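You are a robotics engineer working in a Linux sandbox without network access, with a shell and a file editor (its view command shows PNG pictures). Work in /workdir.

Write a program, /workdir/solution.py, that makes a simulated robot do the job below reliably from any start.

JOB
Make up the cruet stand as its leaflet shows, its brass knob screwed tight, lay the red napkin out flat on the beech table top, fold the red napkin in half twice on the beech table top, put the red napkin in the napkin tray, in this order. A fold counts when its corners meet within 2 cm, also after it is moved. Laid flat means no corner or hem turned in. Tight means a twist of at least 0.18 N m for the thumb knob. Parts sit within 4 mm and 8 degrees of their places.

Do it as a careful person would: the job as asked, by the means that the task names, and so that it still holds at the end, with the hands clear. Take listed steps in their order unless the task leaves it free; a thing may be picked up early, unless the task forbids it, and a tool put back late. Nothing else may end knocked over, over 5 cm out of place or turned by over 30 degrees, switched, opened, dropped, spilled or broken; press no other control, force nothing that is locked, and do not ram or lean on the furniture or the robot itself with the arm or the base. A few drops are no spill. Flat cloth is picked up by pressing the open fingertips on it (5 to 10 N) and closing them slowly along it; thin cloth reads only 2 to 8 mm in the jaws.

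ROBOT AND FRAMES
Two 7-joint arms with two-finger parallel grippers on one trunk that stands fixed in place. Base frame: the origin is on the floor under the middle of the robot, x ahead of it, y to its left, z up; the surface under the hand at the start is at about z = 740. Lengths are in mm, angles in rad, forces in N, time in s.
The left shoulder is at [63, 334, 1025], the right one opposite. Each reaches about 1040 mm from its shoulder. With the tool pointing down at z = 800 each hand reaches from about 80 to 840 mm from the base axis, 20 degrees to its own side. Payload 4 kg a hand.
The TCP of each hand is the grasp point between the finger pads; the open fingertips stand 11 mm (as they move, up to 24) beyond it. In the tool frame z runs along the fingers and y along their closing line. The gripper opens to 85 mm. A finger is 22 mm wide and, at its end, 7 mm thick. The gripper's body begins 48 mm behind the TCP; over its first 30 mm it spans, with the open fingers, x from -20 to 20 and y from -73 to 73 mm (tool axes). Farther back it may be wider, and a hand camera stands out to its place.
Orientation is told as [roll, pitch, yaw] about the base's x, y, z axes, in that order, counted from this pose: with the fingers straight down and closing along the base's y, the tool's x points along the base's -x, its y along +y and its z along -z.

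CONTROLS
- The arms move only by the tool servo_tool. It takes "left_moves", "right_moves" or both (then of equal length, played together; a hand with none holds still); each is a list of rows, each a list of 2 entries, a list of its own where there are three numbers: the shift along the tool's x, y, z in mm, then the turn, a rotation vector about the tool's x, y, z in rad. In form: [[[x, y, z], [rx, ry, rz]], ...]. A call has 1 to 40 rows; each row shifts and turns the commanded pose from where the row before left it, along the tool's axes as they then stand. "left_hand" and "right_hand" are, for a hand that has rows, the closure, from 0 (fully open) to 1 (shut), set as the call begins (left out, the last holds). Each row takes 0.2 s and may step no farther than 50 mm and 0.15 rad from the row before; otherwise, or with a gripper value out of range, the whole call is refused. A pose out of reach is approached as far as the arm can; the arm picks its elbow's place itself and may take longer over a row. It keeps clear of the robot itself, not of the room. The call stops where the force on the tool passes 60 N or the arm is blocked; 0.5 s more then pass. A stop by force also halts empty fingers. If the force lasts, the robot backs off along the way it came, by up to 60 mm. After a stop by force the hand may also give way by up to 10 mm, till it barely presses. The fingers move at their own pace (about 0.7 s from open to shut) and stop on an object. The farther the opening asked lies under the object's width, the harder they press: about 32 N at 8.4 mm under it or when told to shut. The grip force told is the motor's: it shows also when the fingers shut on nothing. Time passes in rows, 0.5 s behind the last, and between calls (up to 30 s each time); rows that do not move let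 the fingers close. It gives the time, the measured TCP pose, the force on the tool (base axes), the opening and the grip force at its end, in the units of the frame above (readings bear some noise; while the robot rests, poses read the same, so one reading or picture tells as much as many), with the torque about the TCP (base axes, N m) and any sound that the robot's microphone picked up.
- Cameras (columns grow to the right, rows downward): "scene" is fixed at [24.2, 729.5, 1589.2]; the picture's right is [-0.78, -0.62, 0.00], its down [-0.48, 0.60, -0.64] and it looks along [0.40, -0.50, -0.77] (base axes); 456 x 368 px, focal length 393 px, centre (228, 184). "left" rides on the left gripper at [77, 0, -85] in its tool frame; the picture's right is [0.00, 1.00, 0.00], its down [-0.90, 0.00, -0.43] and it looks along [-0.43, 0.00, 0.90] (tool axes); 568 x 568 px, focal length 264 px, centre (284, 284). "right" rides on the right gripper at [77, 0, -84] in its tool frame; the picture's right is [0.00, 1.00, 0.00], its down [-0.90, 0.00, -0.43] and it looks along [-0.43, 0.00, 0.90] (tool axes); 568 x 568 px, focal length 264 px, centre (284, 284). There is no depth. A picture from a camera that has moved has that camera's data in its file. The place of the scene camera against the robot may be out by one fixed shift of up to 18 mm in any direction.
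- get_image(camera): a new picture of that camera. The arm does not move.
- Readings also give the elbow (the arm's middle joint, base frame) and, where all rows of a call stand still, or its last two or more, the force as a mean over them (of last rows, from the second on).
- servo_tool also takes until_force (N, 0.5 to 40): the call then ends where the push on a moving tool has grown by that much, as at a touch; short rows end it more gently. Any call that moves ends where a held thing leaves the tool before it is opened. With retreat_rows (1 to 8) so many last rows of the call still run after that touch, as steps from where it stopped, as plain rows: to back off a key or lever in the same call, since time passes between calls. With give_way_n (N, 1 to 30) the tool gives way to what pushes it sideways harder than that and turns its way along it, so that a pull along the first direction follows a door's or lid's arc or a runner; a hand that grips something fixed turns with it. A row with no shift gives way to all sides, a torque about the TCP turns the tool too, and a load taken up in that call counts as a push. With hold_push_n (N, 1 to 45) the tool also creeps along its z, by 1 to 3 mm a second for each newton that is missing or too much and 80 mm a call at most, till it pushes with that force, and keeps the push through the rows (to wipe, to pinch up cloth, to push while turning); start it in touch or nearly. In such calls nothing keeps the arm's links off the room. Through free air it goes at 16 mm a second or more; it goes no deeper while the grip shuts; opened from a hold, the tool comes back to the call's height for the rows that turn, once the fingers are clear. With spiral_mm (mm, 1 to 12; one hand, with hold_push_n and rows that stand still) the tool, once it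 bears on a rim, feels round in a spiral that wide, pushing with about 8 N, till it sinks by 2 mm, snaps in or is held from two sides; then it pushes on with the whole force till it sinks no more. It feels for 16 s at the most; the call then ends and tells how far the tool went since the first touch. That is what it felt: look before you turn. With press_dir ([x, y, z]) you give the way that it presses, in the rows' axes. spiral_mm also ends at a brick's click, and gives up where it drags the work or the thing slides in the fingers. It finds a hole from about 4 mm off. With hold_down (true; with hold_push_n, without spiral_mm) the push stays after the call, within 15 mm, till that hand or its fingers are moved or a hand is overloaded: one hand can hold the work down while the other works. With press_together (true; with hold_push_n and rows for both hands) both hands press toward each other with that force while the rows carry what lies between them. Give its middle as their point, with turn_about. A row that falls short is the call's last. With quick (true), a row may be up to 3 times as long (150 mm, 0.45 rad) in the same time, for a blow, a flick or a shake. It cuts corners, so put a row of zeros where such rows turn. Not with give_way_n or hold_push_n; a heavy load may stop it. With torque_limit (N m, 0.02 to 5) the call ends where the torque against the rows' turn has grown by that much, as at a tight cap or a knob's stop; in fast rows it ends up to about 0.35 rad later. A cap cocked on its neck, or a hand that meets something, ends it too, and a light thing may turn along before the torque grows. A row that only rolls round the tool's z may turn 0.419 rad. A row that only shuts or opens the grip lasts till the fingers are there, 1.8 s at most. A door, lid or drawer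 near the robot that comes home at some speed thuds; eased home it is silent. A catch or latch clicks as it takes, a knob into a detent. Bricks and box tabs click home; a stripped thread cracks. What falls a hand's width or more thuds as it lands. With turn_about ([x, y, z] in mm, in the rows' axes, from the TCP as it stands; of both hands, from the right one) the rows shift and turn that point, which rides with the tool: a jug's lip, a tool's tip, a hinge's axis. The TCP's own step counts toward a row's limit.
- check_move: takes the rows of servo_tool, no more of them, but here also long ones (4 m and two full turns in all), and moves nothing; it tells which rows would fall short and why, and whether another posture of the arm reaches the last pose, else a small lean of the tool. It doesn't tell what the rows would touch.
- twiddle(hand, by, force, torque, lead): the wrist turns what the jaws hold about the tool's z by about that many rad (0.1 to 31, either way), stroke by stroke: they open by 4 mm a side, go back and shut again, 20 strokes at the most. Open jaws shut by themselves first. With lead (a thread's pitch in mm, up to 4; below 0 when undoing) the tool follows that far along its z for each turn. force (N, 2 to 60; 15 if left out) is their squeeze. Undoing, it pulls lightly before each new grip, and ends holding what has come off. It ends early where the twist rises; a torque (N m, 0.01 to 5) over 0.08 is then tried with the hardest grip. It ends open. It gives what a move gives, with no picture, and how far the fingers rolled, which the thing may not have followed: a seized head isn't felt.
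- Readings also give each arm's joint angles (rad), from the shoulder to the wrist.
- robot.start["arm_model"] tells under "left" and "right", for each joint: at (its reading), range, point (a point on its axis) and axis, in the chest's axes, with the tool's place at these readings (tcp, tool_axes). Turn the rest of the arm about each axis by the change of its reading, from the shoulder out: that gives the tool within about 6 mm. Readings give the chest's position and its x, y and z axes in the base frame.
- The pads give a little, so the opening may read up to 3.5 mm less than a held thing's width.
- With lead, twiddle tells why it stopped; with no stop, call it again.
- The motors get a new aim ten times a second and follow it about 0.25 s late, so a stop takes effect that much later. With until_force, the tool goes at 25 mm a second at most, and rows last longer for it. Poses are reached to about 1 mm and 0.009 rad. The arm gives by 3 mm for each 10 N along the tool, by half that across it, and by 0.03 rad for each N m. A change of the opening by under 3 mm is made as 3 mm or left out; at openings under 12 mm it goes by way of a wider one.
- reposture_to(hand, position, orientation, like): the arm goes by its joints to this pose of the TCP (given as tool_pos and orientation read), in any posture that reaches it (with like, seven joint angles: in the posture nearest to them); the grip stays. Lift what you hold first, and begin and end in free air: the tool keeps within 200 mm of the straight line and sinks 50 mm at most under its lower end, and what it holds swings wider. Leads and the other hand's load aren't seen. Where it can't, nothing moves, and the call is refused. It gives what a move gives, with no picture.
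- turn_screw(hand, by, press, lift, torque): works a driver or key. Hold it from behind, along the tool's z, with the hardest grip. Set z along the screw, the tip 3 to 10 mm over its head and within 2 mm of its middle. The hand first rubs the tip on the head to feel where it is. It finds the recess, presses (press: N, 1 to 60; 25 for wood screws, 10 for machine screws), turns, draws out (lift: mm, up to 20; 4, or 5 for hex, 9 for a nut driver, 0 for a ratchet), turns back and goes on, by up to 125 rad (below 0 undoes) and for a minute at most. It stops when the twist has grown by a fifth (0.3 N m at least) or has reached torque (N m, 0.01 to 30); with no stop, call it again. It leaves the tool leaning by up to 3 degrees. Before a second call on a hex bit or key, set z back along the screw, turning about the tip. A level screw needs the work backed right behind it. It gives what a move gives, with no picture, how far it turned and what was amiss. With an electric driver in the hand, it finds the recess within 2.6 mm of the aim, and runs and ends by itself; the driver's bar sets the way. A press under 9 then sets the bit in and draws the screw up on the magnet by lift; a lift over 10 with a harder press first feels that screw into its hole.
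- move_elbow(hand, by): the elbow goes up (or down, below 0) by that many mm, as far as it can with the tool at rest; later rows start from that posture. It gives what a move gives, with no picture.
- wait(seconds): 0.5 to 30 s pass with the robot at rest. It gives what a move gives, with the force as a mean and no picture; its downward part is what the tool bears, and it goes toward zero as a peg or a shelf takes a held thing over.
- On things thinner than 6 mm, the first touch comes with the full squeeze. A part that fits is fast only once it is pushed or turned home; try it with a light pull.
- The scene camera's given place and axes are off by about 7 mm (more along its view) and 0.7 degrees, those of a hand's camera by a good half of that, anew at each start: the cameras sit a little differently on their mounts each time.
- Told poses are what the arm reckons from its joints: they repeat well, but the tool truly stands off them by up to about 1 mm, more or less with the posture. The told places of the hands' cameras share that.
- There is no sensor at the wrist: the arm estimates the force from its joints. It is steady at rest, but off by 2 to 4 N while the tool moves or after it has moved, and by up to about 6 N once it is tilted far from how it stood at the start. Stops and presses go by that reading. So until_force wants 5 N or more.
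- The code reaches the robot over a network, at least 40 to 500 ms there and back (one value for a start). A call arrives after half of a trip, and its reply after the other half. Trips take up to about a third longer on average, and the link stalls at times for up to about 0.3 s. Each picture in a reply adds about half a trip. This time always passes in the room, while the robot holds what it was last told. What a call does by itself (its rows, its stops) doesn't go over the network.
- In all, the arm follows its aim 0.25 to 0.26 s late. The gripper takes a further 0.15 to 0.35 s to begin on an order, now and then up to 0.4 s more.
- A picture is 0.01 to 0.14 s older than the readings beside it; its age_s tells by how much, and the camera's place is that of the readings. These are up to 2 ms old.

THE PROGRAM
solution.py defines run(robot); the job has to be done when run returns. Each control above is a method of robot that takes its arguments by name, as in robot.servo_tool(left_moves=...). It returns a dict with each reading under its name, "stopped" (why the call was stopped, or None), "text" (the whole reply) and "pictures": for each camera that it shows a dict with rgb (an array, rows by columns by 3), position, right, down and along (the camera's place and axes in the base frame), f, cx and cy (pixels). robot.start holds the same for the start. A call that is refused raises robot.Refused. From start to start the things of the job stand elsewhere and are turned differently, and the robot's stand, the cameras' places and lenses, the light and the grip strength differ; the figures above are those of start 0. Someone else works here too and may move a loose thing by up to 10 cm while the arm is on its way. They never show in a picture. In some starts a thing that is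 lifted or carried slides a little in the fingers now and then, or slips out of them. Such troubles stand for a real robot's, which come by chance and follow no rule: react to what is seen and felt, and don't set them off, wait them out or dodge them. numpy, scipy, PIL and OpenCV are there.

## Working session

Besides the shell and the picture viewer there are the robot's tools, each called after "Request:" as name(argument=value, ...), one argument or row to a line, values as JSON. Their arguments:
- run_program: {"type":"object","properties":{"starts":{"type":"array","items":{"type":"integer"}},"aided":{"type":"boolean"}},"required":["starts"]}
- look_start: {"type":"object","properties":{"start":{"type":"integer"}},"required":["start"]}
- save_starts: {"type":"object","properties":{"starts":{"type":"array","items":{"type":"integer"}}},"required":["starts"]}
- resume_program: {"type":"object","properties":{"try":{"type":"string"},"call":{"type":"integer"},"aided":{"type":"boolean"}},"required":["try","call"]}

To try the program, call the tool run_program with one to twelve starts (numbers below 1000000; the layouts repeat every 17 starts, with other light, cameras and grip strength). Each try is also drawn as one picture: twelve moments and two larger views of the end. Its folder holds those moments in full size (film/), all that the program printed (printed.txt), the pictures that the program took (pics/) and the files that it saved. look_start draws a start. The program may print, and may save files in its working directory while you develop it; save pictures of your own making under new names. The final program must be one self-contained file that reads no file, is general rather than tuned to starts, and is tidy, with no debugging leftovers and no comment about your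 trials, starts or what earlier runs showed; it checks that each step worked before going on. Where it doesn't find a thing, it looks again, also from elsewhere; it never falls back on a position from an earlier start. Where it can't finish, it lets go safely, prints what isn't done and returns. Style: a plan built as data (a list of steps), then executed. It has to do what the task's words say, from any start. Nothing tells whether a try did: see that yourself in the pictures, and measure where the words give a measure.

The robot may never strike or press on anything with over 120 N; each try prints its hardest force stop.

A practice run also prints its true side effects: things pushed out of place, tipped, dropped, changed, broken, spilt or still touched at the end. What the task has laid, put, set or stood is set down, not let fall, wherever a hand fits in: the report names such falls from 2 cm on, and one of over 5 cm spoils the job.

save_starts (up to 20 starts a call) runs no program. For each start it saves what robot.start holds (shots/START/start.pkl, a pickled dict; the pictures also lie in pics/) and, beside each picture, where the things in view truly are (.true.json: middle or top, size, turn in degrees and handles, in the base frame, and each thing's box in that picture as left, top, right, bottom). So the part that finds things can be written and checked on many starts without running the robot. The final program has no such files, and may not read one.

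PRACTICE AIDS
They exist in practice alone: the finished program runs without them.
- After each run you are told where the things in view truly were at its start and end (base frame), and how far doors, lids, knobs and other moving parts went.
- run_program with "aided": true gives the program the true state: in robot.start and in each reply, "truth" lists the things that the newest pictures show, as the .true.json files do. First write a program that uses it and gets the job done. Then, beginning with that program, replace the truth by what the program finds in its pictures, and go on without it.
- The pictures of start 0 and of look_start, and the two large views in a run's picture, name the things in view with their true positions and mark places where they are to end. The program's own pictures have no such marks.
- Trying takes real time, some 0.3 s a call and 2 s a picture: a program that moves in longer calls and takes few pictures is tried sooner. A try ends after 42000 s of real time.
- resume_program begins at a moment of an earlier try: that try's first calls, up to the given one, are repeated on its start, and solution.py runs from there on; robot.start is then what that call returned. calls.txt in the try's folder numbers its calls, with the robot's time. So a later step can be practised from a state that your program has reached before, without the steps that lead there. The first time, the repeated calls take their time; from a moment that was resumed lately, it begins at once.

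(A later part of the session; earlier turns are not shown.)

```bash
cd /workdir; ls; wc -l src/*.py exp/dv2.py exp/loop.py; cat src/h_napkin.py
```

```text
__pycache__
cal016.pkl
cm.sh
cr.sh
ds.py
dv.py
exp
f2.py
fm.sh
gl.sh
lg.sh
lib0.py
lib1.py
m.py
mk.sh
mm.sh
mont.py
pics
pv.py
runs
sh.sh
shots
solution.py
src
start0
truth.py
v
var.txt
   261 src/a_core.py
   220 src/b_vision.py
   389 src/c_things.py
    70 src/d_place.py
   510 src/e_cruet.py
    65 src/f_boxes.py
   116 src/f_cloth.py
   200 src/g_hands.py
   309 src/h_napkin.py
    71 src/y_plan.py
    38 src/z_dev.py
    77 exp/dv2.py
    37 exp/loop.py
  2363 total


# ---------------------------------------------------------------- the napkin's steps

HALF = SIDE / 2
DRAWN_HEIGHT, DRAWN_BACK = 135.0, 220.0


class Napkin:
    """Spreading, folding and stowing the napkin."""

    def __init__(self, place, cruet):
        self.place, self.body, self.cruet = place, place.body, cruet
        self.hands = ClothHands(place)
        self.tray = self.basket = self.spot = self.cloth = None
        self.surveys, self.stalls, self.folded = 0, 0, False

    # ---- looking

    def survey(self):
        """Find the tray and the basket, and choose the spot on the beech top with the most room."""
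        place = self.place
        aside = 45 * heading(2.4 * self.surveys) * min(self.surveys, 1)
        self.surveys += 1
        self.body.heeds_losses = False
        place.park("left")
        views = [place.view_from("right", aside + [x, y, 1060], down(0, lean))
                 for x, y, lean in ((420, -350, 0), (420, -50, 0), (600, -50, 0.2), (600, -350, 0.2))]
        if self.spot is None:
            calibrate(place.eyes["right"], views)
        self.tray, self.basket = (find_box(views, kind, place.table) for kind in (TRAY, BASKET))
        spots = mesh(max(place.table.front + 180, 480) + np.arange(0, 30, 10),
                     place.table.left - np.arange(340, 560, 5), LYING).reshape(-1, 3)
        cloud = self.obstacles()
        room = (np.abs(spots[:, None, :2] - cloud[None, cloud[:, 2] < 790, :2]) - [30, 0]).max(2).min(1)
        self.spot = spots[np.argmax(np.minimum(room, 215) - 0.15 * np.abs(spots[:, 1] - 30))]

    def obstacles(self):
        return np.vstack([self.tray.cloud(), self.basket.cloud(), self.cruet.obstacles(None)[::3]])

    def look(self):
        """The napkin as it shows from over the work spot, else from other sides."""
        self.hands.part()
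        self.place.park("left")
        views = [self.place.view_from("right", at(self.spot, 1040), TOOL_DOWN)]
        for aside in ([120, -220, 0], [-60, -220, 0], [0, 120, 0], None):
            try:
                self.cloth = Cloth(views, self.spot, 480)
                if self.cloth.is_whole() or aside is None:
                    return self.cloth
            except Failed:
                if aside is None:
                    raise
            views.append(self.place.view_from("right", at(self.spot + aside, 1060), down(0, 0.2 * (aside[0] > 0))))

    # ---- spreading

    def draw_out(self, box):
        """Drag the napkin from a box onto the work spot by a bit of it that lies in a corner."""
        place, hands, hand = self.place, self.hands, "right"
        yaw = bearing(box.middle - self.body.arms[hand].shoulder)
        views = [place.view_from(hand, at(box.middle - 110 * heading(yaw), 930), down(yaw, 0.25))]
        if box is self.basket:
            box = self.basket = find_box(views, BASKET, place.table)
        heap, goal = Cloth(views, box.middle, 170, box.kind.floor + 8), self.spot + [-135, 165, 0]
        corner = min((box.point(box.kind.half * signs, box.kind.floor) for signs in itertools.product((1, -1), repeat=2)),
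                     key=lambda point: apart(point, goal - 65 * LEFTWARD))
        closing = box.axes[:, 1]
        axes, rim = hands.level_axes(hand, corner, closing), box.cloud()
        spots = heap.plane[::3, ::3].reshape(-1, 3) + UP * (11 * abs(axes[2, 0]) - 8)
        spots = spots[np.all([heap.covers(spots + by * closing) for by in (-20, 0, 20)], 0) & (box.outside_by(spots) < -12)]
        point = next((spot for spot in spots[np.argsort(np.linalg.norm(spots - corner, axis=1))]
                      if clearance(*tips_at(spot, axes, 36), 36, rim) > 7), None)
        if point is None:
            raise Failed(f"the fingers find no place to take the napkin in the {box.kind.name}")
        hands.pinch(heap, {hand: point}, closing, {hand: axes}, 36)
        self.drag(hand, point, closing, goal)

    def drag(self, hand, point, closing, goal):
        """Draw the pinched napkin over any rim in its way to a point of the table, and let go."""
        hands, way, axes = self.hands, unit(at(goal - point, 0)), self.body.aim[hand][1]
        yaws = wrap(2 * (bearing(way) - bearing(closing))) / 2 + np.array(sorted(np.arange(-2.4, 2.5, 0.3), key=abs))
        choices = [down(bearing(axes[:, 1]) - np.pi / 2 + yaw) for yaw in yaws if abs(yaw) < 2]
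        turned = next((r for r in choices if abs(self.body.foresee(hand, [hands.reaching(hand, goal, r)])[0][6]) < 2.7), axes)
        hands.lead({hand: at(point, 815)}, {hand: axes})
        for stop in (at(point + min(120, apart(point, goal) / 2) * way, 815),
                     at(goal - min(100, apart(point, goal) / 3) * way, 775), at(goal, TABLE + 10)):
            hands.lead({hand: stop}, {hand: turned})
        hands.release(heading(bearing(turned[:, 1])))

    def pinch_axes(self, points):
        """Tool axes with which both hands can pinch at {hand: point}, if there are any."""
        line, cloud = unit(points["left"] - points["right"]), self.obstacles()
        poses = {h: self.hands.reaching(h, points[h], axes, 48) for h, axes in facing(line, ALONG).items()}
        stretch = max(self.body.arms[hand].stretch(*pose) for hand, pose in poses.items())
        if apart(*points.values()) > 170 and (abs(line[0]) < 0.8 or stretch < 0.93) and all(
                points[h][0] > self.place.table.front + 12 and abs(pose[1][2, 1]) < 0.04 and pose[1][2, 2] < -0.93
                and clearance(*pose, 48, cloud) > 6 for h, pose in poses.items()):
            return {hand: pose[1] for hand, pose in poses.items()}
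        return None

    def holds(self, cloth):
        """Pairs of points to lift the napkin by, the best first: neighbouring corners, else tips far apart.

        Hung from opposite corners it would fold onto itself, so a lone corner is taken some way along its edge.
        Where it lies double, the fingers keep off the edge, so as to take the upper layer alone."""
        options, double = [], cloth.area < 0.6 * SIDE ** 2 and (self.stalls or self.folded)
        inset, along = (32, 45) if double else (10, 35)
        for first, second in itertools.permutations(cloth.peaks(), 2):
            gap, points = apart(first.point, second.point), [p.point + 36 * p.inward for p in (first, second)]
            line = unit(second.point - first.point)
            if (first.likeness > 0.45 or cloth.area > 0.65 * SIDE ** 2) and 0.45 < first.inward @ line < 0.9 and 250 < gap < 345:
                inward = inset * across(line) * np.sign(across(line) @ first.inward)
                options.append((1000 + 200 * (first.likeness + second.likeness) - abs(gap - SIDE) / 2,
                                [first.point + inward + along * line, second.point + inward - along * line]))
            elif first.likeness > 0.65 and gap > 345:
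                for sign in (1, -1):
                    edge, inward = (turn(UP * side * np.pi / 4) @ first.inward for side in (sign, -sign))
                    length = apart(first.point, cloth.edge(first.point + 12 * first.inward, edge))
                    options.append((gap + length, [first.point + np.clip(length - 22, 21, 105) * edge + 26 * inward, points[1]]))
            options.append((gap, points))
        holds = []
        for _, points in sorted(options, key=lambda option: -option[0]):
            points = dict(zip(HANDS, sorted(points, key=lambda point: -point[1])))
            if apart(*points.values()) > 0.6 * max(apart(*p) for _, p in options) and self.pinch_axes(points) \
                    and all(max(apart(points[h], other[h]) for h in HANDS) > 40 for other in holds):
                holds.append(points)
        return holds

    def gather(self, cloth):
        """Drag the napkin onto the work spot with one hand, by the bit nearest to where that is to end."""
        goal, cloud = self.spot + [-135, 165, 0], self.obstacles()
        for peak in sorted(cloth.peaks(), key=lambda peak: apart(peak.point, goal) - 1000 * (apart(peak.point, goal) > 150)):
            point, hand = peak.point + 30 * peak.inward, "left" if peak.point[1] > self.spot[1] + 80 else "right"
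            axes = self.hands.level_axes(hand, point, peak.inward)
            if point[0] > self.place.table.front + 12 and min(box.outside_by(point) for box in (self.tray, self.basket)) > 0 \
                    and clearance(*tips_at(point, axes, 48), 48, cloud) > 6:
                self.place.park("right" if hand == "left" else "left")
                self.hands.pinch(cloth, {hand: point}, peak.inward, {hand: axes})
                return self.drag(hand, point, peak.inward, goal if apart(point, goal) > 150 else self.spot + [100, -100, 0])
        raise Failed("the fingers find no place to take the napkin")

    def hang(self, cloth, points, widest):
        """Lift the napkin by two points and pull it taut between them over the work spot; tells the hands' distance."""
        hands, line = self.hands, unit(points["left"] - points["right"])
        middle, span = np.mean(list(points.values()), 0), apart(*points.values())
        axes = {hand: hands.reaching(hand, points[hand], r, 48)[1] for hand, r in facing(line, ALONG).items()}
        hands.pinch(cloth, points, line, axes)
        DEV(self, "pinched", 2)
        hands.carry(middle, line, span, 110, 25)
        hands.carry(self.spot, LEFTWARD, span - 15, 335, 30)
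        return hands.tauten(self.spot, 335, widest)

    def shake_out(self, cloth, points):
        """Hang the napkin by two points and draw it down onto the work spot."""
        hands, line = self.hands, unit(points["left"] - points["right"])
        way = AHEAD * np.sign(across(line) @ (cloth.middle - points["left"]))
        span = self.hang(cloth, points, 390)
        hang = np.interp(span, [240, 340], [SIDE - 25, 235])
        start = self.spot - way * (hang - 90) + LEFTWARD * max(span / 2 - 130, 0)
        start[0] = max(start[0], 305)
        for along, height in ((0, hang + 10), (70, hang - 38), (0.55 * hang, 0.52 * hang), (hang - 20, 60), (hang + 25, 32)):
            hands.carry(start + along * way, LEFTWARD, span, height)
        hands.set_down(start + (hang + 40) * way, way, span)

    def lay_flat(self):
        for _ in range(10):
            before, cloth = self.cloth, self.look()
            self.stalls = self.stalls + 1 if before and abs(cloth.area - before.area) < 0.06 * SIDE ** 2 else 0
            holds = self.holds(cloth)
            points = holds[self.stalls // 2 % len(holds)] if holds else None
            DEV(self, "look", 1, cloth, points)
            if cloth.is_flat():
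                return
            boxes = [box for box in (self.basket, self.tray) if np.mean(box.outside_by(cloth.outline) < 10) > 0.6]
            if boxes:
                self.draw_out(boxes[0])
            elif points:
                self.shake_out(cloth, points)
            else:
                self.gather(cloth)
            self.folded = False
        raise Failed("the napkin would not lie flat")

    # ---- folding

    def corners_ahead(self, expected, way, line, within):
        """The corners that the hands are to fold onto, as their own cameras show them."""
        seen = {h: Cloth([self.place.look(h)], expected[h], 140).corner(way, sign * line) for h, sign in SIDES.items()}
        log(">>   goals", *(g.round().astype(int).tolist() for g in seen.values()))
        return {hand: seen[hand] if apart(seen[hand], expected[hand]) < within else expected[hand] for hand in HANDS}

    def fold_once(self):
        """Hang the napkin by its far corners, lay its lower half toward the robot and bring the upper half back over it."""
        hands, cloth, tab = self.hands, self.cloth, 13
        ahead, left = cloth.directions()
        corners = {hand: cloth.corner(ahead, sign * left) for hand, sign in SIDES.items()}
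        line, outward = crosswise(corners, ahead)
        points = {h: cloth.edge(corners[h] - 35 * sign * line - 25 * outward, outward) - 10 * outward for h, sign in SIDES.items()}
        span, self.folded = self.hang(cloth, points, 270), True
        drawn = at([max(self.place.table.front + 35, 385), self.spot[1]], LYING)
        for along, height in ((325, 292), (245, 255), (150, 170), (85, DRAWN_HEIGHT), (0, DRAWN_HEIGHT)):
            hands.carry(drawn + along * AHEAD, LEFTWARD, span, height)
        DEV(self, "pulled", 2)
        goals = {hand: drawn + 160 * AHEAD + sign * HALF * LEFTWARD for hand, sign in SIDES.items()}
        goals = self.corners_ahead(goals, AHEAD, LEFTWARD, 70)
        line, way = crosswise(goals, AHEAD)
        for back, height in ((115, 115), (tab + 55, 72)):
            hands.carry(sum(goals.values()) / 2 - back * way, line, span, height, 15)
        goals = self.corners_ahead(goals, AHEAD, LEFTWARD, 20)
        line, way = crosswise(goals, AHEAD)
        hands.carry(sum(goals.values()) / 2 - (tab + 12) * way, line, span, 38, 15)
        hands.set_down(sum(goals.values()) / 2 - tab * way, way, span)

    def fold_twice(self, bite=47, force=9, drop=2.2):
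        """Take the right end of the strip and turn it over onto the left end, drawn to the right if that is too far off."""
        hands, cloth, insets, tab, lean = self.hands, self.cloth, (24, 20), 35, 0.5
        ahead, left = cloth.directions()
        goals, ends = ({h: cloth.corner(side * left, sign * ahead) for h, sign in SIDES.items()} for side in (1, -1))
        line, way = crosswise(goals, left)
        leaned, cloud = turn(across(way) * lean), self.cruet.obstacles(None)

        def fits(pull):
            poses = {h: tips_at(at(goals[h] - pull * left - (tab - 20) * way - 22 * SIDES[h] * line, TABLE + 18), leaned @ axes)
                     for h, axes in facing(line, WRISTS_APART).items()}
            return all(self.body.arms[h].stretch(*pose) < 0.975 and clearance(*pose, 50, cloud) > 8 for h, pose in poses.items())

        most = min(goal[1] for goal in goals.values()) - DRAWN_BACK - self.tray.cloud()[:, 1].max() + 20
        pull = next((pull for pull in np.arange(0, most, 10) if fits(pull)), max(most, 0))
        log(">>   pull", pull, most)
        end_line, outward = crosswise(ends, -left)
        edges = {h: cloth.edge(ends[h] - SIDES[h] * inset * end_line - 25 * outward, outward) for h, inset in zip(HANDS, insets)}
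        hands.scoop(cloth, edges, outward, facing(end_line, WRISTS_APART), 2, bite, force, drop)
        start, span = np.mean([hands.tips(hand) for hand in HANDS], 0), apart(*map(hands.tips, HANDS))
        hands.carry(start + (0 if pull else 20) * left, end_line, span, 30, 20, WRISTS_APART)
        if pull:
            goals = {hand: goal - pull * left for hand, goal in goals.items()}
            along = (sum(goals.values()) / 2 - start) @ left - DRAWN_BACK
            hands.carry(start + along * left, end_line, span, DRAWN_HEIGHT, 15, WRISTS_APART)
            DEV(self, "pulled", 2)
        for back, height, leaning in ((155, 108, 0.5), (tab + 50, 70, 0.9), (tab + 15, 40, 1), (tab, 18, 1)):
            slant = unit(span * line + 14 * way)
            hands.carry(goals["left"] - (insets[0] + 5) * line - back * way - span / 2 * slant, slant, span, height, 20,
                        WRISTS_APART, across(way) * lean * leaning)
            if pull and height > 50:
                goals = self.corners_ahead(goals, way, line, 50 if height > 100 else 20)
                line, way = crosswise(goals, way)
        DEV(self, "down", 2)
        hands.slip_out(way, facing(slant, WRISTS_APART), TABLE + 8)

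    def check_shape(self, length, width):
        """Make sure that the napkin lies as a neat rectangle of this size from left to right and from near to far."""
        cloth = self.look()
        DEV(self, "strip" if length > HALF else "packet", 1, cloth)
        size = np.array([np.ptp(cloth.outline @ way) for way in cloth.directions()[::-1]])
        log(">>   size", size.round(), round(cloth.area / length / width, 2))
        if np.abs(size - [length, width]).max() > 40 or abs(cloth.area / (length * width) - 1) > 0.25:
            raise Failed("the corners of the napkin do not meet")

    # ---- stowing

    def stow(self):
        """Draw the folded napkin by its spine over the tray's rim, low, so that its layers stay together."""
        hands, hand, cloth = self.hands, "right", self.cloth
        if self.tray.outside_by(cloth.outline).max() < 0:
            return
        tray = self.tray = find_box([self.place.view_from(hand, at(self.tray.middle, 1040), TOOL_DOWN)], TRAY, self.place.table)
        ends = {h: cloth.corner(-LEFTWARD, sign * AHEAD) for h, sign in SIDES.items()}
        line, outward = crosswise(ends, -LEFTWARD)
        spine = cloth.edge(sum(ends.values()) / 2 - 25 * outward, outward)
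        hands.scoop(cloth, {hand: spine}, outward, {hand: down(bearing(line))}, 4, 66, 14, 0)
        yaw = wrap(4 * tray.angle) / 4
        way, goal = heading(yaw - np.pi / 2), tray.middle + np.clip((spine - tray.middle) @ heading(yaw), -10, 10) * heading(yaw)
        hands.lead({hand: hands.tips(hand) + 25 * outward + 30 * UP}, {hand: down(bearing(line))})
        for along, height in ((-160, 55), (-50, 60), (10, 45), (20, 12)):
            if (goal + along * way - hands.tips(hand)) @ way > 0:
                hands.lead({hand: goal + along * way + height * UP}, {hand: down(yaw)})
                DEV(self, "drag", 2)
        hands.release(way)

    def check_tray(self):
        """Make sure that the napkin lies in the tray, still folded."""
        view = self.place.view_from("right", at(self.tray.middle, 1000), TOOL_DOWN)
        cloth = self.cloth = Cloth([view], self.tray.middle, 200, TRAY.floor + 6)
        DEV(self, "stowed", 1, cloth)
        size = np.array([np.ptp(cloth.outline @ way) for way in cloth.directions()[::-1]])
        log(">>   size", size.round(), round(cloth.area / HALF ** 2, 2))
        if self.tray.outside_by(cloth.outline).max() > 0 or size.max() > HALF + 50:
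            raise Failed("the napkin does not lie folded in the tray")

    def let_go(self):
        """Lower what the hands still hold onto the table, and draw them clear."""
        body, hands = self.body, self.hands
        body.play({hand: [body.aim[hand]] * 3 for hand in HANDS})
        holding = [hand for hand in hands.holding if 0.8 <= body.width(hand) < 15 and hands.tips(hand)[2] > TABLE + 22]
        hands.holding = ()
        if len(holding) == 1 and apart(*map(hands.tips, HANDS)) < 400:
            hands.part()
            self.place.park("left" if holding == ["right"] else "right")
        if holding:
            here = {hand: hands.tips(hand) for hand in holding}
            middle, axes = np.mean(list(here.values()), 0), {hand: body.aim[hand][1] for hand in holding}
            for goal, height in ((self.spot + 60 * AHEAD, max(middle[2], 820)), (self.spot - 100 * AHEAD, TABLE + 18)):
                hands.lead({h: at(p - middle + goal, height) for h, p in here.items()}, axes)
        hands.assume(dict(body.aim), 50)
        hands.rise(HANDS, 60)
        hands.part()
        for hand in HANDS:
            self.place.withdraw(hand)
```

```bash
cd /workdir; cat src/g_hands.py src/y_plan.py exp/loop.py exp/dv2.py
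```

```text
# ---------------------------------------------------------------- handling cloth

SIDES = {"left": 1, "right": -1}
AHEAD, LEFTWARD = np.eye(3)[:2]


def tips_at(point, axes, opening=0.0):
    """The pose that puts the fingertips at a point."""
    return np.asarray(point, float) - axes[:, 2] * tip_reach(opening), axes


def stance(anchors, outward, axes, inner, outer, height=0.0, tilt=0.0):
    """Poses and opening that put the pads so far outward of {hand: anchor}, the outer finger raised by a tilt."""
    opening, lean = outer - inner, turn(across(outward) * -tilt)
    offset = outward * (inner + opening / 2 * np.cos(tilt)) + UP * (height + (opening / 2 + 7) * abs(np.sin(tilt)))
    return {h: tips_at(point + offset, lean @ axes[h], opening) for h, point in anchors.items()}, opening


def crosswise(points, way):
    """The direction from the right hand's point to the left one's, and the one square to it that is nearest to `way`."""
    line = unit(at(points["left"] - points["right"], 0))
    return line, across(line) * np.sign(across(line) @ way)


def facing(line, turns):
    """Tool axes for both hands on a line from the right one to the left, each with its own yaw and lean along it."""
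    return {hand: down(bearing(line) + yaw, lean, bearing(line)) for hand, (yaw, lean) in zip(HANDS, turns)}


ALONG = (np.pi / 2, 0), (np.pi / 2, 0)
WRISTS_APART = (np.pi, -0.07), (0, 0.12)


class ClothHands:
    """The ways in which the fingers take, carry and let go of cloth."""

    def __init__(self, place):
        self.place, self.body = place, place.body
        self.holding = ()

    def tips(self, hand):
        position, axes = self.body.pose(hand)
        return position + axes[:, 2] * tip_reach(self.body.width(hand))

    def reaching(self, hand, point, axes, opening=0.0):
        """The pose with the fingertips at a point, leaned as far as it takes to reach there."""
        axes = self.body.leaning(hand, tips_at(point, axes, opening)[0], axes, 0.985)
        return tips_at(point, axes, opening)

    def level_axes(self, hand, point, closing):
        """Tool axes that close along a level direction, leaned about it as far as it takes to reach a point."""
        arm = self.body.arms[hand]
        outward = across(closing) * np.sign(across(closing) @ (point - arm.shoulder))
        leaned = [down(bearing(outward), lean) for lean in np.arange(0, 0.8, 0.04)]
        return next((axes for axes in leaned if arm.stretch(*tips_at(point + 50 * UP, axes)) < 0.98), leaned[-1])

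    def empty(self, hands):
        return [hand for hand in hands if self.body.width(hand) < 0.8]

    def check_hold(self):
        for hand in self.empty(self.holding):
            raise Failed(f"the napkin is not in the {hand} hand")

    def lead(self, points, axes, step=20.0, **options):
        """Move the shut fingertips of one hand or both straight to {hand: point}, keeping hold of the cloth."""
        poses = {h: self.reaching(h, p, axes[h]) for h, p in points.items()}
        for _ in range(2):
            touched = self.body.move(poses, step, **options)
            self.check_hold()
            if touched or not self.body.now["stopped"]:
                break
        return touched

    def carry(self, middle, line, span, height, step=20.0, turns=ALONG, lean=np.zeros(3), **options):
        """Bring both hands onto a line, so high above the table."""
        points = {hand: at(middle + sign * span / 2 * line, TABLE + height) for hand, sign in SIDES.items()}
        return self.lead(points, {h: turn(lean) @ axes for h, axes in facing(line, turns).items()}, step, **options)

    def tauten(self, middle, height, widest):
        """Draw the hands apart till the cloth between them is straight, and tell their distance."""
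        span = 0.0
        for _ in range(3):
            touched = self.carry(middle, LEFTWARD, widest, height, 10, until_force=5)
            before, span = span, apart(*map(self.tips, HANDS))
            if not touched or span - before < 15:
                break
        DEV(self, f"taut{span:.0f}", 2)
        return span - 8

    def hover(self, poses, opening, cloth=None):
        """Bring the hands, from their own sides, to poses just above the cloth, if that still lies as it was seen."""
        body, middle = self.body, np.mean([p for p, _ in poses.values()], 0)
        for hand, (position, axes) in sorted(poses.items(), reverse=True):
            self.place.travel(hand, at(position + 50 * unit(position - middle), CLEAR), axes, opening=opening)
        body.move({h: self.reaching(h, at(p, TABLE + 70), r) for h, (p, r) in poses.items()}, opening=dict.fromkeys(poses, opening))
        if cloth and not cloth.shows_in(self.place.look(max(poses)), poses[max(poses)][0]):
            raise Failed("the napkin is no longer where it was")
        body.move(poses, step=30)
        for hand, pose in poses.items():
            body.settle(hand, *pose, 1.0)

    def assume(self, poses, opening, step=45.0):
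        self.body.move(poses, step, opening=dict.fromkeys(poses, opening))

    def bear(self, stances, force):
        """Press down on the cloth in the first stance, and keep pressing while the fingers go through the others."""
        body = self.body
        for (last, _), (poses, opening) in zip([stances[0], *stances], stances):
            rows = 7 if poses is last else 3
            body.play({h: [(at(p, body.aim[h][0][2] + min(p[2] - last[h][0][2], 0)), r)] * rows for h, (p, r) in poses.items()},
                      dict.fromkeys(poses, opening), hold_push_n=force)
            body.aim.update({hand: body.pose(hand) for hand in poses})
            DEV(self, f"w{opening:.0f}", 3)

    def squeeze(self, hands):
        """Fingers that met thin cloth may rest on it lightly: ease them and shut again till they press."""
        body = self.body
        for _ in range(3):
            light = [hand for hand in hands if body.now[hand + "_grip_force"] < 16]
            for opening in (5, 0) if light else ():
                body.play({hand: [body.aim[hand]] for hand in light}, dict.fromkeys(light, opening))

    def pinch(self, cloth, points, closing, axes, opening=48):
        """Gather the cloth at {hand: point} between the fingertips; a hand that misses tries again farther in."""
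        poses, _ = stance({h: p + 8 * UP for h, p in points.items()}, closing, axes, -opening / 2, opening / 2)
        self.hover(poses, opening, cloth)
        self.holding = tuple(points)
        for force in (6.5, 8, 10):
            self.bear([(poses, opening), (poses, 0)], force)
            self.squeeze(poses)
            poses = {h: (p + 7 * unit(at(cloth.middle - p, 0)), r) for h, (p, r) in poses.items() if self.empty([h])}
            if not poses:
                return
            log(">>   missed", *poses)
            self.rise(poses, 14)
            self.assume({h: (p + 6 * UP, r) for h, (p, r) in poses.items()}, opening)
            self.assume(poses, opening)
        raise Failed("the fingers do not get hold of the napkin")

    def set_down(self, middle, way, span):
        """Land two pinched corners moving inward, so that their tips trail out; then press and open outward."""
        line = across(way) * np.sign(across(way)[1])
        for beyond, height, wider in ((12, 28, 4), (5, 18, -14), (0, 9, -30)):
            self.carry(middle + beyond * way, line, span + wider, height, 6)
        poses, self.holding = dict(self.body.aim), ()
        DEV(self, "laid", 2)
        self.bear([({h: (p + SIDES[h] * (out + opening / 2) * line, r) for h, (p, r) in poses.items()}, opening)
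                   for out, opening in ((0, 0), (12, 0), (14, 18), (14, 36), (14, 52))], 6)
        DEV(self, "unpinched", 2)
        self.rise(poses)

    def rise(self, hands, by=70):
        self.body.move({h: self.reaching(h, self.tips(h) + by * UP, self.body.aim[h][1], self.body.width(h)) for h in hands})

    def scoop(self, cloth, edges, outward, axes, layers, bite, force=7, drop=1.5):
        """Take all layers at {hand: point of an edge}: one finger pins them, the other pushes the edge into a ridge."""
        body, edges = self.body, {h: at(p, TABLE + 7 + 2 * layers) for h, p in edges.items()}
        stances = [stance(edges, outward, axes, -bite, w - bite, tilt=-drop / (w + 7))
                   for w in np.linspace(bite + 5, 22, round((bite - 10) / 8.5))]
        self.hover(*stances[0], cloth)
        self.bear(stances, force)
        poses, _ = stance({h: at(p, self.tips(h)[2] + 4) for h, p in edges.items()}, outward, axes, -bite, 22 - bite)
        for _ in range(2):
            body.move({h: (body.aim[h][0] + p - body.pose(h)[0], r) for h, (p, r) in poses.items()})
        for opening in (13, 0):
            body.move({h: (body.aim[h][0] - 4.5 * outward, None) for h in poses}, 1.5, opening=dict.fromkeys(poses, opening))
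        self.squeeze(poses)
        self.holding = tuple(edges)
        self.check_hold()
        DEV(self, "scooped")

    def release(self, ahead):
        """Open the fingers without pushing on the cloth behind them, and rise."""
        hands, self.holding = self.holding, ()
        self.assume(*stance({h: self.tips(h) for h in hands}, ahead, {h: self.body.aim[h][1] for h in hands}, -6, 34))
        self.rise(hands, 80)

    def slip_out(self, ahead, upright, level):
        """Open the upper fingers of leaning hands, draw the lower ones from under the cloth, and brush its edge down."""
        held, axes = {h: self.tips(h) for h in self.holding}, {h: self.body.aim[h][1] for h in self.holding}
        upper, self.holding = {h: r[:, 1] * np.sign(r[2, 1]) for h, r in axes.items()}, ()
        for opening, by in ((16, 0), (32, 0), (50, 0), (50, 20)):
            self.assume({h: tips_at(held[h] + upper[h] * opening / 2 + by * ahead, axes[h], opening) for h in held},
                        opening, 5 if by else 45)
        DEV(self, "opened", 2)
        for inner, height in ((-16, 10), (0, 7), (20, 5), (40, 4), (46, 70)):
            poses, _ = stance({h: at(p, level) for h, p in held.items()}, ahead, upright, inner, inner + 50, height)
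            self.assume(poses, 50, 5 if height < 20 else 20)

    def part(self):
        """Raise both hands off the cloth and draw each to its own side."""
        body = self.body
        here = {hand: body.aim[hand][0] for hand in HANDS}
        if apart(*here.values()) < 330:
            away = unit(at(here["left"] - here["right"], 0))
            for rise, spread in ((CLEAR + 20, 20 * away), (CLEAR + 60, 40 * away + [0, 110, 0])):
                goals = {h: at(here[h] + s * spread, max(here[h][2], rise)) for h, s in SIDES.items()}
                body.move({h: (p, body.leaning(h, p, body.aim[h][1], 0.985)) for h, p in goals.items()})


# ---------------------------------------------------------------- the plan

Step = collections.namedtuple("Step", "name action let_go back", defaults=[0])
TRIES = 5


def make_plan(cruet, napkin):
    """The steps in their order, each with its way to free the hands and how many steps to go back after a failure."""
    def fitting(shape):
        return functools.partial(cruet.fit, shape)

    def checking(length, width):
        return functools.partial(napkin.check_shape, length, width)

    return [Step("find the cruet stand and its parts", cruet.survey, cruet.let_go),
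            Step("put the post over the rod", fitting(POST), cruet.let_go),
            Step("start the knob on the thread", cruet.start_knob, cruet.let_go),
            Step("screw the knob down", cruet.tighten_knob, cruet.let_go),
            Step("bring the wells within reach", cruet.bring_stand_in_reach, cruet.let_go),
            *(Step(f"put the {shape.name} in its well", fitting(shape), cruet.let_go) for shape in BOTTLES),
            Step("make room on the beech top", cruet.clear_stand_away, cruet.let_go),
            Step("make sure the knob is tight", cruet.tighten_knob, cruet.let_go),
            Step("check the cruet stand", cruet.check, cruet.let_go),
            Step("find the tray and the basket", napkin.survey, napkin.let_go),
            Step("lay the napkin out flat", napkin.lay_flat, napkin.let_go),
            Step("fold the napkin in half", napkin.fold_once, napkin.let_go, back=1),
            Step("check the first fold", checking(SIDE, HALF), napkin.let_go, back=2),
            Step("fold the napkin in half again", napkin.fold_twice, napkin.let_go, back=1),
            Step("check the second fold", checking(HALF, HALF), napkin.let_go, back=4),
            Step("put the napkin in the tray", napkin.stow, napkin.let_go, back=1),
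            Step("check the napkin in the tray", napkin.check_tray, napkin.let_go, back=6)]


def carry_out(step):
    """Do a step and tell whether it worked; if it did not, the hands are freed."""
    try:
        log("== STEP", step.name, _n[0])
        step.action()
        return True
    except Failed as trouble:
        print(f"Trouble with '{step.name}': {trouble}")
        log("!! FAILED", step.name, _n[0], trouble)
    try:
        step.let_go()
    except Failed as trouble:
        print(f"Trouble while letting go: {trouble}")
        log("!! LETGO", trouble)
    return False


def execute(plan, index=0):
    failures = collections.Counter()
    while index < len(plan):
        step = plan[index]
        if carry_out(step):
            index += 1
            continue
        failures[step.name] += 1
        if failures[step.name] >= TRIES:
            print("Not done:", "; ".join(left.name for left in plan[index:]))
            return
        index -= step.back
    print("All steps are done.")


def run(robot):
    place = Workplace(robot)
    cruet = Cruet(place)
    execute(make_plan(cruet, Napkin(place, cruet)))
VERB[0]=2
DEVCAMS.update(scooped='lr')
T0=_time.time(); CAP=85*60
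_lg=Body.call
def _capped(self,control,**a):
    if _time.time()-T0>CAP: log('!! TIME CAP'); raise SystemExit
    return _lg(self,control,**a)
Body.call=_capped
TRIES=3
def pairs(C):
    return min(max(np.linalg.norm(C[a]-C[b]),np.linalg.norm(C[c]-C[d])) for a,b,c,d in ((0,1,3,2),(0,3,1,2)))
def attempt(nk,name,f):
    ok=carry_out(Step(name,f,nk.let_go)); log(f'>> == {name}: {ok} call {_n[0]} real {(_time.time()-T0)/60:.0f} min'); return ok
def closeups(nk,tag,top=True):
    TAG[0]=tag
    for h in HANDS: nk.place.look(h)
    TAG[0]=''
def packet_views(nk,tag):
    cl=nk.cloth; c=cl.corner(LEFTWARD,AHEAD); TAG[0]=tag
    nk.place.view_from('right',at(cl.middle+[20,0,0],900),TOOL_DOWN); TAG[0]=''
def rounds(nk):
    b=nk.body
    while True:
        if not attempt(nk,'flat',nk.lay_flat): continue
        if not attempt(nk,'fold1',lambda:(nk.fold_once(),closeups(nk,'strip'))): continue
        attempt(nk,'check1',lambda:nk.check_shape(SIDE,HALF)); g=pairs(corners(b)); log('>> RESULT1',round(g))
        if g>22: continue
        if not attempt(nk,'fold2',lambda:(nk.fold_twice(),closeups(nk,'packet'))): continue
        attempt(nk,'check2',lambda:(nk.check_shape(HALF,HALF),packet_views(nk,'packet_top'))); g=spread(corners(b)); log('>> RESULT2',g)
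        if g>32: continue
        if not attempt(nk,'stow',nk.stow): continue
        attempt(nk,'check3',lambda:(nk.check_tray(),packet_views(nk,'tray_top'))); log('>> RESULT3',spread(corners(b)))
        nk.place.withdraw('right')
def run(robot):
    place=Workplace(robot); cruet=Cruet(place); nk=Napkin(place,cruet); plan=make_plan(cruet,nk)
    execute(plan[:[s.name for s in plan].index('lay the napkin out flat')]); log(f'>> == cruet done {len(cruet.fitted)} real {(_time.time()-T0)/60:.0f} min')
    if nk.spot is not None: rounds(nk)
# dev hooks for the integrated program
VERB=[1]
KN2={}
def nap(b):
    t=thing(b,'red napkin')
    if t: KN2['n']=t
    return KN2.get('n')
def corners(b): return np.array(nap(b)['own_corners'])
_s=[0]
def save(im,name):
    _s[0]+=1; cv2.imwrite(f's{_s[0]:02d}_{name}.png',im[:,:,::-1])
def snap(b,name,cam='scene',c=(520,60)):
    p=pic(b,cam); im=p['rgb']
    if cam=='scene':
        v=at(c,830)-p['position']; u=int(p['cx']+p['f']*(v@p['right'])/(v@p['along'])); w=int(p['cy']+p['f']*(v@p['down'])/(v@p['along']))
        im=cv2.resize(cv2.copyMakeBorder(im,130,130,130,130,0)[w:w+260,u:u+260],(520,520),interpolation=cv2.INTER_CUBIC)
    save(im,name)
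_vinit=View.__init__
def _v2(self,picture,*a): _vinit(self,picture,*a); self.rgb=np.ascontiguousarray(picture['rgb'])
View.__init__=_v2
def spread(C): return int(max(np.linalg.norm(p-q) for p in C for q in C))
def brief(C):
    I=lambda v:np.round(v).astype(int).tolist()
    if spread(C)<75:
        o=np.argsort(C[:,2]); H=C*[1,1,0]
        return 'order',''.join(map(str,o)),I(C[o[0]]),I(C[o[1:]]-C[o[0]]),'SPREAD',spread(C),spread(H)
    for a,b,c,d in ((0,1,3,2),(0,3,1,2)):
        if max(np.linalg.norm(C[a]-C[b]),np.linalg.norm(C[c]-C[d]))<75:
            out=[]
            for i,j in sorted(((a,b),(c,d)),key=lambda p:-C[p[0]][1]):
                if C[i][2]>C[j][2]: i,j=j,i
                out+=[f'{i}{j}',I(C[i]),I(C[j]-C[i])]
            return out
    return (I(C),)
def shot(nk,cl,name,marks=(),half=260,c=None):
    b=nk.body; c=nk.spot+[30,0,0] if c is None else c; g=(np.arange(400)-199.5)*half/200
    P=mesh(c[0]-g,c[1]-g,cl.level); im=np.zeros((400,400,3),np.uint8)
    for v in cl.views[::-1]:
        px=v.project(P).astype(np.float32); m=v.sees(P)>0.5
        im[m]=cv2.remap(v.rgb,px[...,0],px[...,1],cv2.INTER_CUBIC)[m]
    uv=lambda k:(int(200+(c[1]-k[1])*200/half),int(200+(c[0]-k[0])*200/half))
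    C=corners(b); pk=cl.peaks()
    for i,k in enumerate(C): cv2.circle(im,uv(k),2,(0,255,255),-1); cv2.putText(im,str(i),(uv(k)[0]+4,uv(k)[1]-4),0,.45,(0,255,255),1)
    for k in marks: cv2.drawMarker(im,uv(k),(0,255,0),cv2.MARKER_CROSS,12,2)
    for p in pk: cv2.putText(im,f'{p.likeness*10:.0f}',uv(p.point-18*p.inward),0,.5,(255,255,255),2)
    cv2.putText(im,f"{_os.path.basename(_os.getcwd())[-8:]} #{_n[0]} {nap(b)['lies_open']} a{cl.area/SIDE**2:.2f}",(4,392),0,.55,(0,255,0),2)
    save(im,name); log(f'>> {name} call',_n[0],'t',b.now['time_s'],'open',nap(b)['lies_open'],'area',round(cl.area/SIDE**2,3),*brief(C))
def keep(nk):
    w,c=nk.place,nk.cruet
    _pickle.dump(dict(eyes={h:(e.mount,e.beech) for h,e in w.eyes.items()},table=dict(w.table.__dict__),stand=(c.stand.middle,c.stand.angle,c.stand.tints),board=c.board,
       boxes=[(x.middle,x.angle) for x in (nk.tray,nk.basket)],spot=nk.spot),open('state.pkl','wb'))
DEVCAMS={}
def DEV(o,tag,level=1,cloth=None,points=None):
    if cloth is not None:
        keep(o); return shot(o,cloth,tag,list((points or {}).values()),*((130,cloth.middle) if cloth.area<0.33*SIDE**2 and tag!='look' else ()))
    if not hasattr(o,'body'): return log('>>  ',tag)
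    b=o.body
    if level>VERB[0] and tag not in DEVCAMS: return log('>>  ',tag) if level<3 else None
    for h in DEVCAMS.get(tag,''): snap(b,tag+h,{'l':'left','r':'right','s':'scene'}[h])
    if not DEVCAMS.get(tag): pic(b,'scene')
    C=corners(b); hs=getattr(o,'hands',o)
    log(f'>>   {tag:8s} #{_n[0]}',*brief(C),'tips',[(hs.tips(h).round().astype(int).tolist(),b.width(h)) for h in HANDS])
def resumed(robot,run):
    import glob
    w=Workplace(robot); st=_pickle.load(open(glob.glob(f'/workdir/runs/{run}*/state.pkl')[0],'rb'))
    for h,(m,be) in st['eyes'].items(): w.eyes[h].mount,w.eyes[h].beech=m,be
    w.table=Table.__new__(Table); w.table.__dict__.update(st['table'])
    c=Cruet(w); c.stand=Stand(*st['stand']); c.board=st['board']; c.fitted=list(SHAPES)
    nk=Napkin(w,c); w.body.heeds_losses=False
    if 'boxes' in st: nk.tray,nk.basket=[Box(k,*a) for k,a in zip((TRAY,BASKET),st['boxes'])]; nk.spot=st['spot']
    return nk,w.body
def oblique(nk,name,p,frm,h='right',dist=150,lean=0.8):
    """view of point p from the side `frm` (bearing)"""
    b=nk.body; R=down(frm,-lean); cam=at(p+dist*heading(frm),TABLE+135); pos=cam-R@np.array([77,0,-85.])
    nk.place.travel(h,pos,down(frm),opening=85); b.go(h,at(pos,pos[2]+30),R); v=nk.place.look(h); u=v.project(at(p,748)).astype(int)
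    im=cv2.copyMakeBorder(v.rgb,100,100,100,100,0)[u[1]+20:u[1]+180,u[0]+20:u[0]+180]; save(cv2.resize(im,(400,400),interpolation=cv2.INTER_CUBIC),name)
    b.go(h,at(pos,900),down(frm))
```

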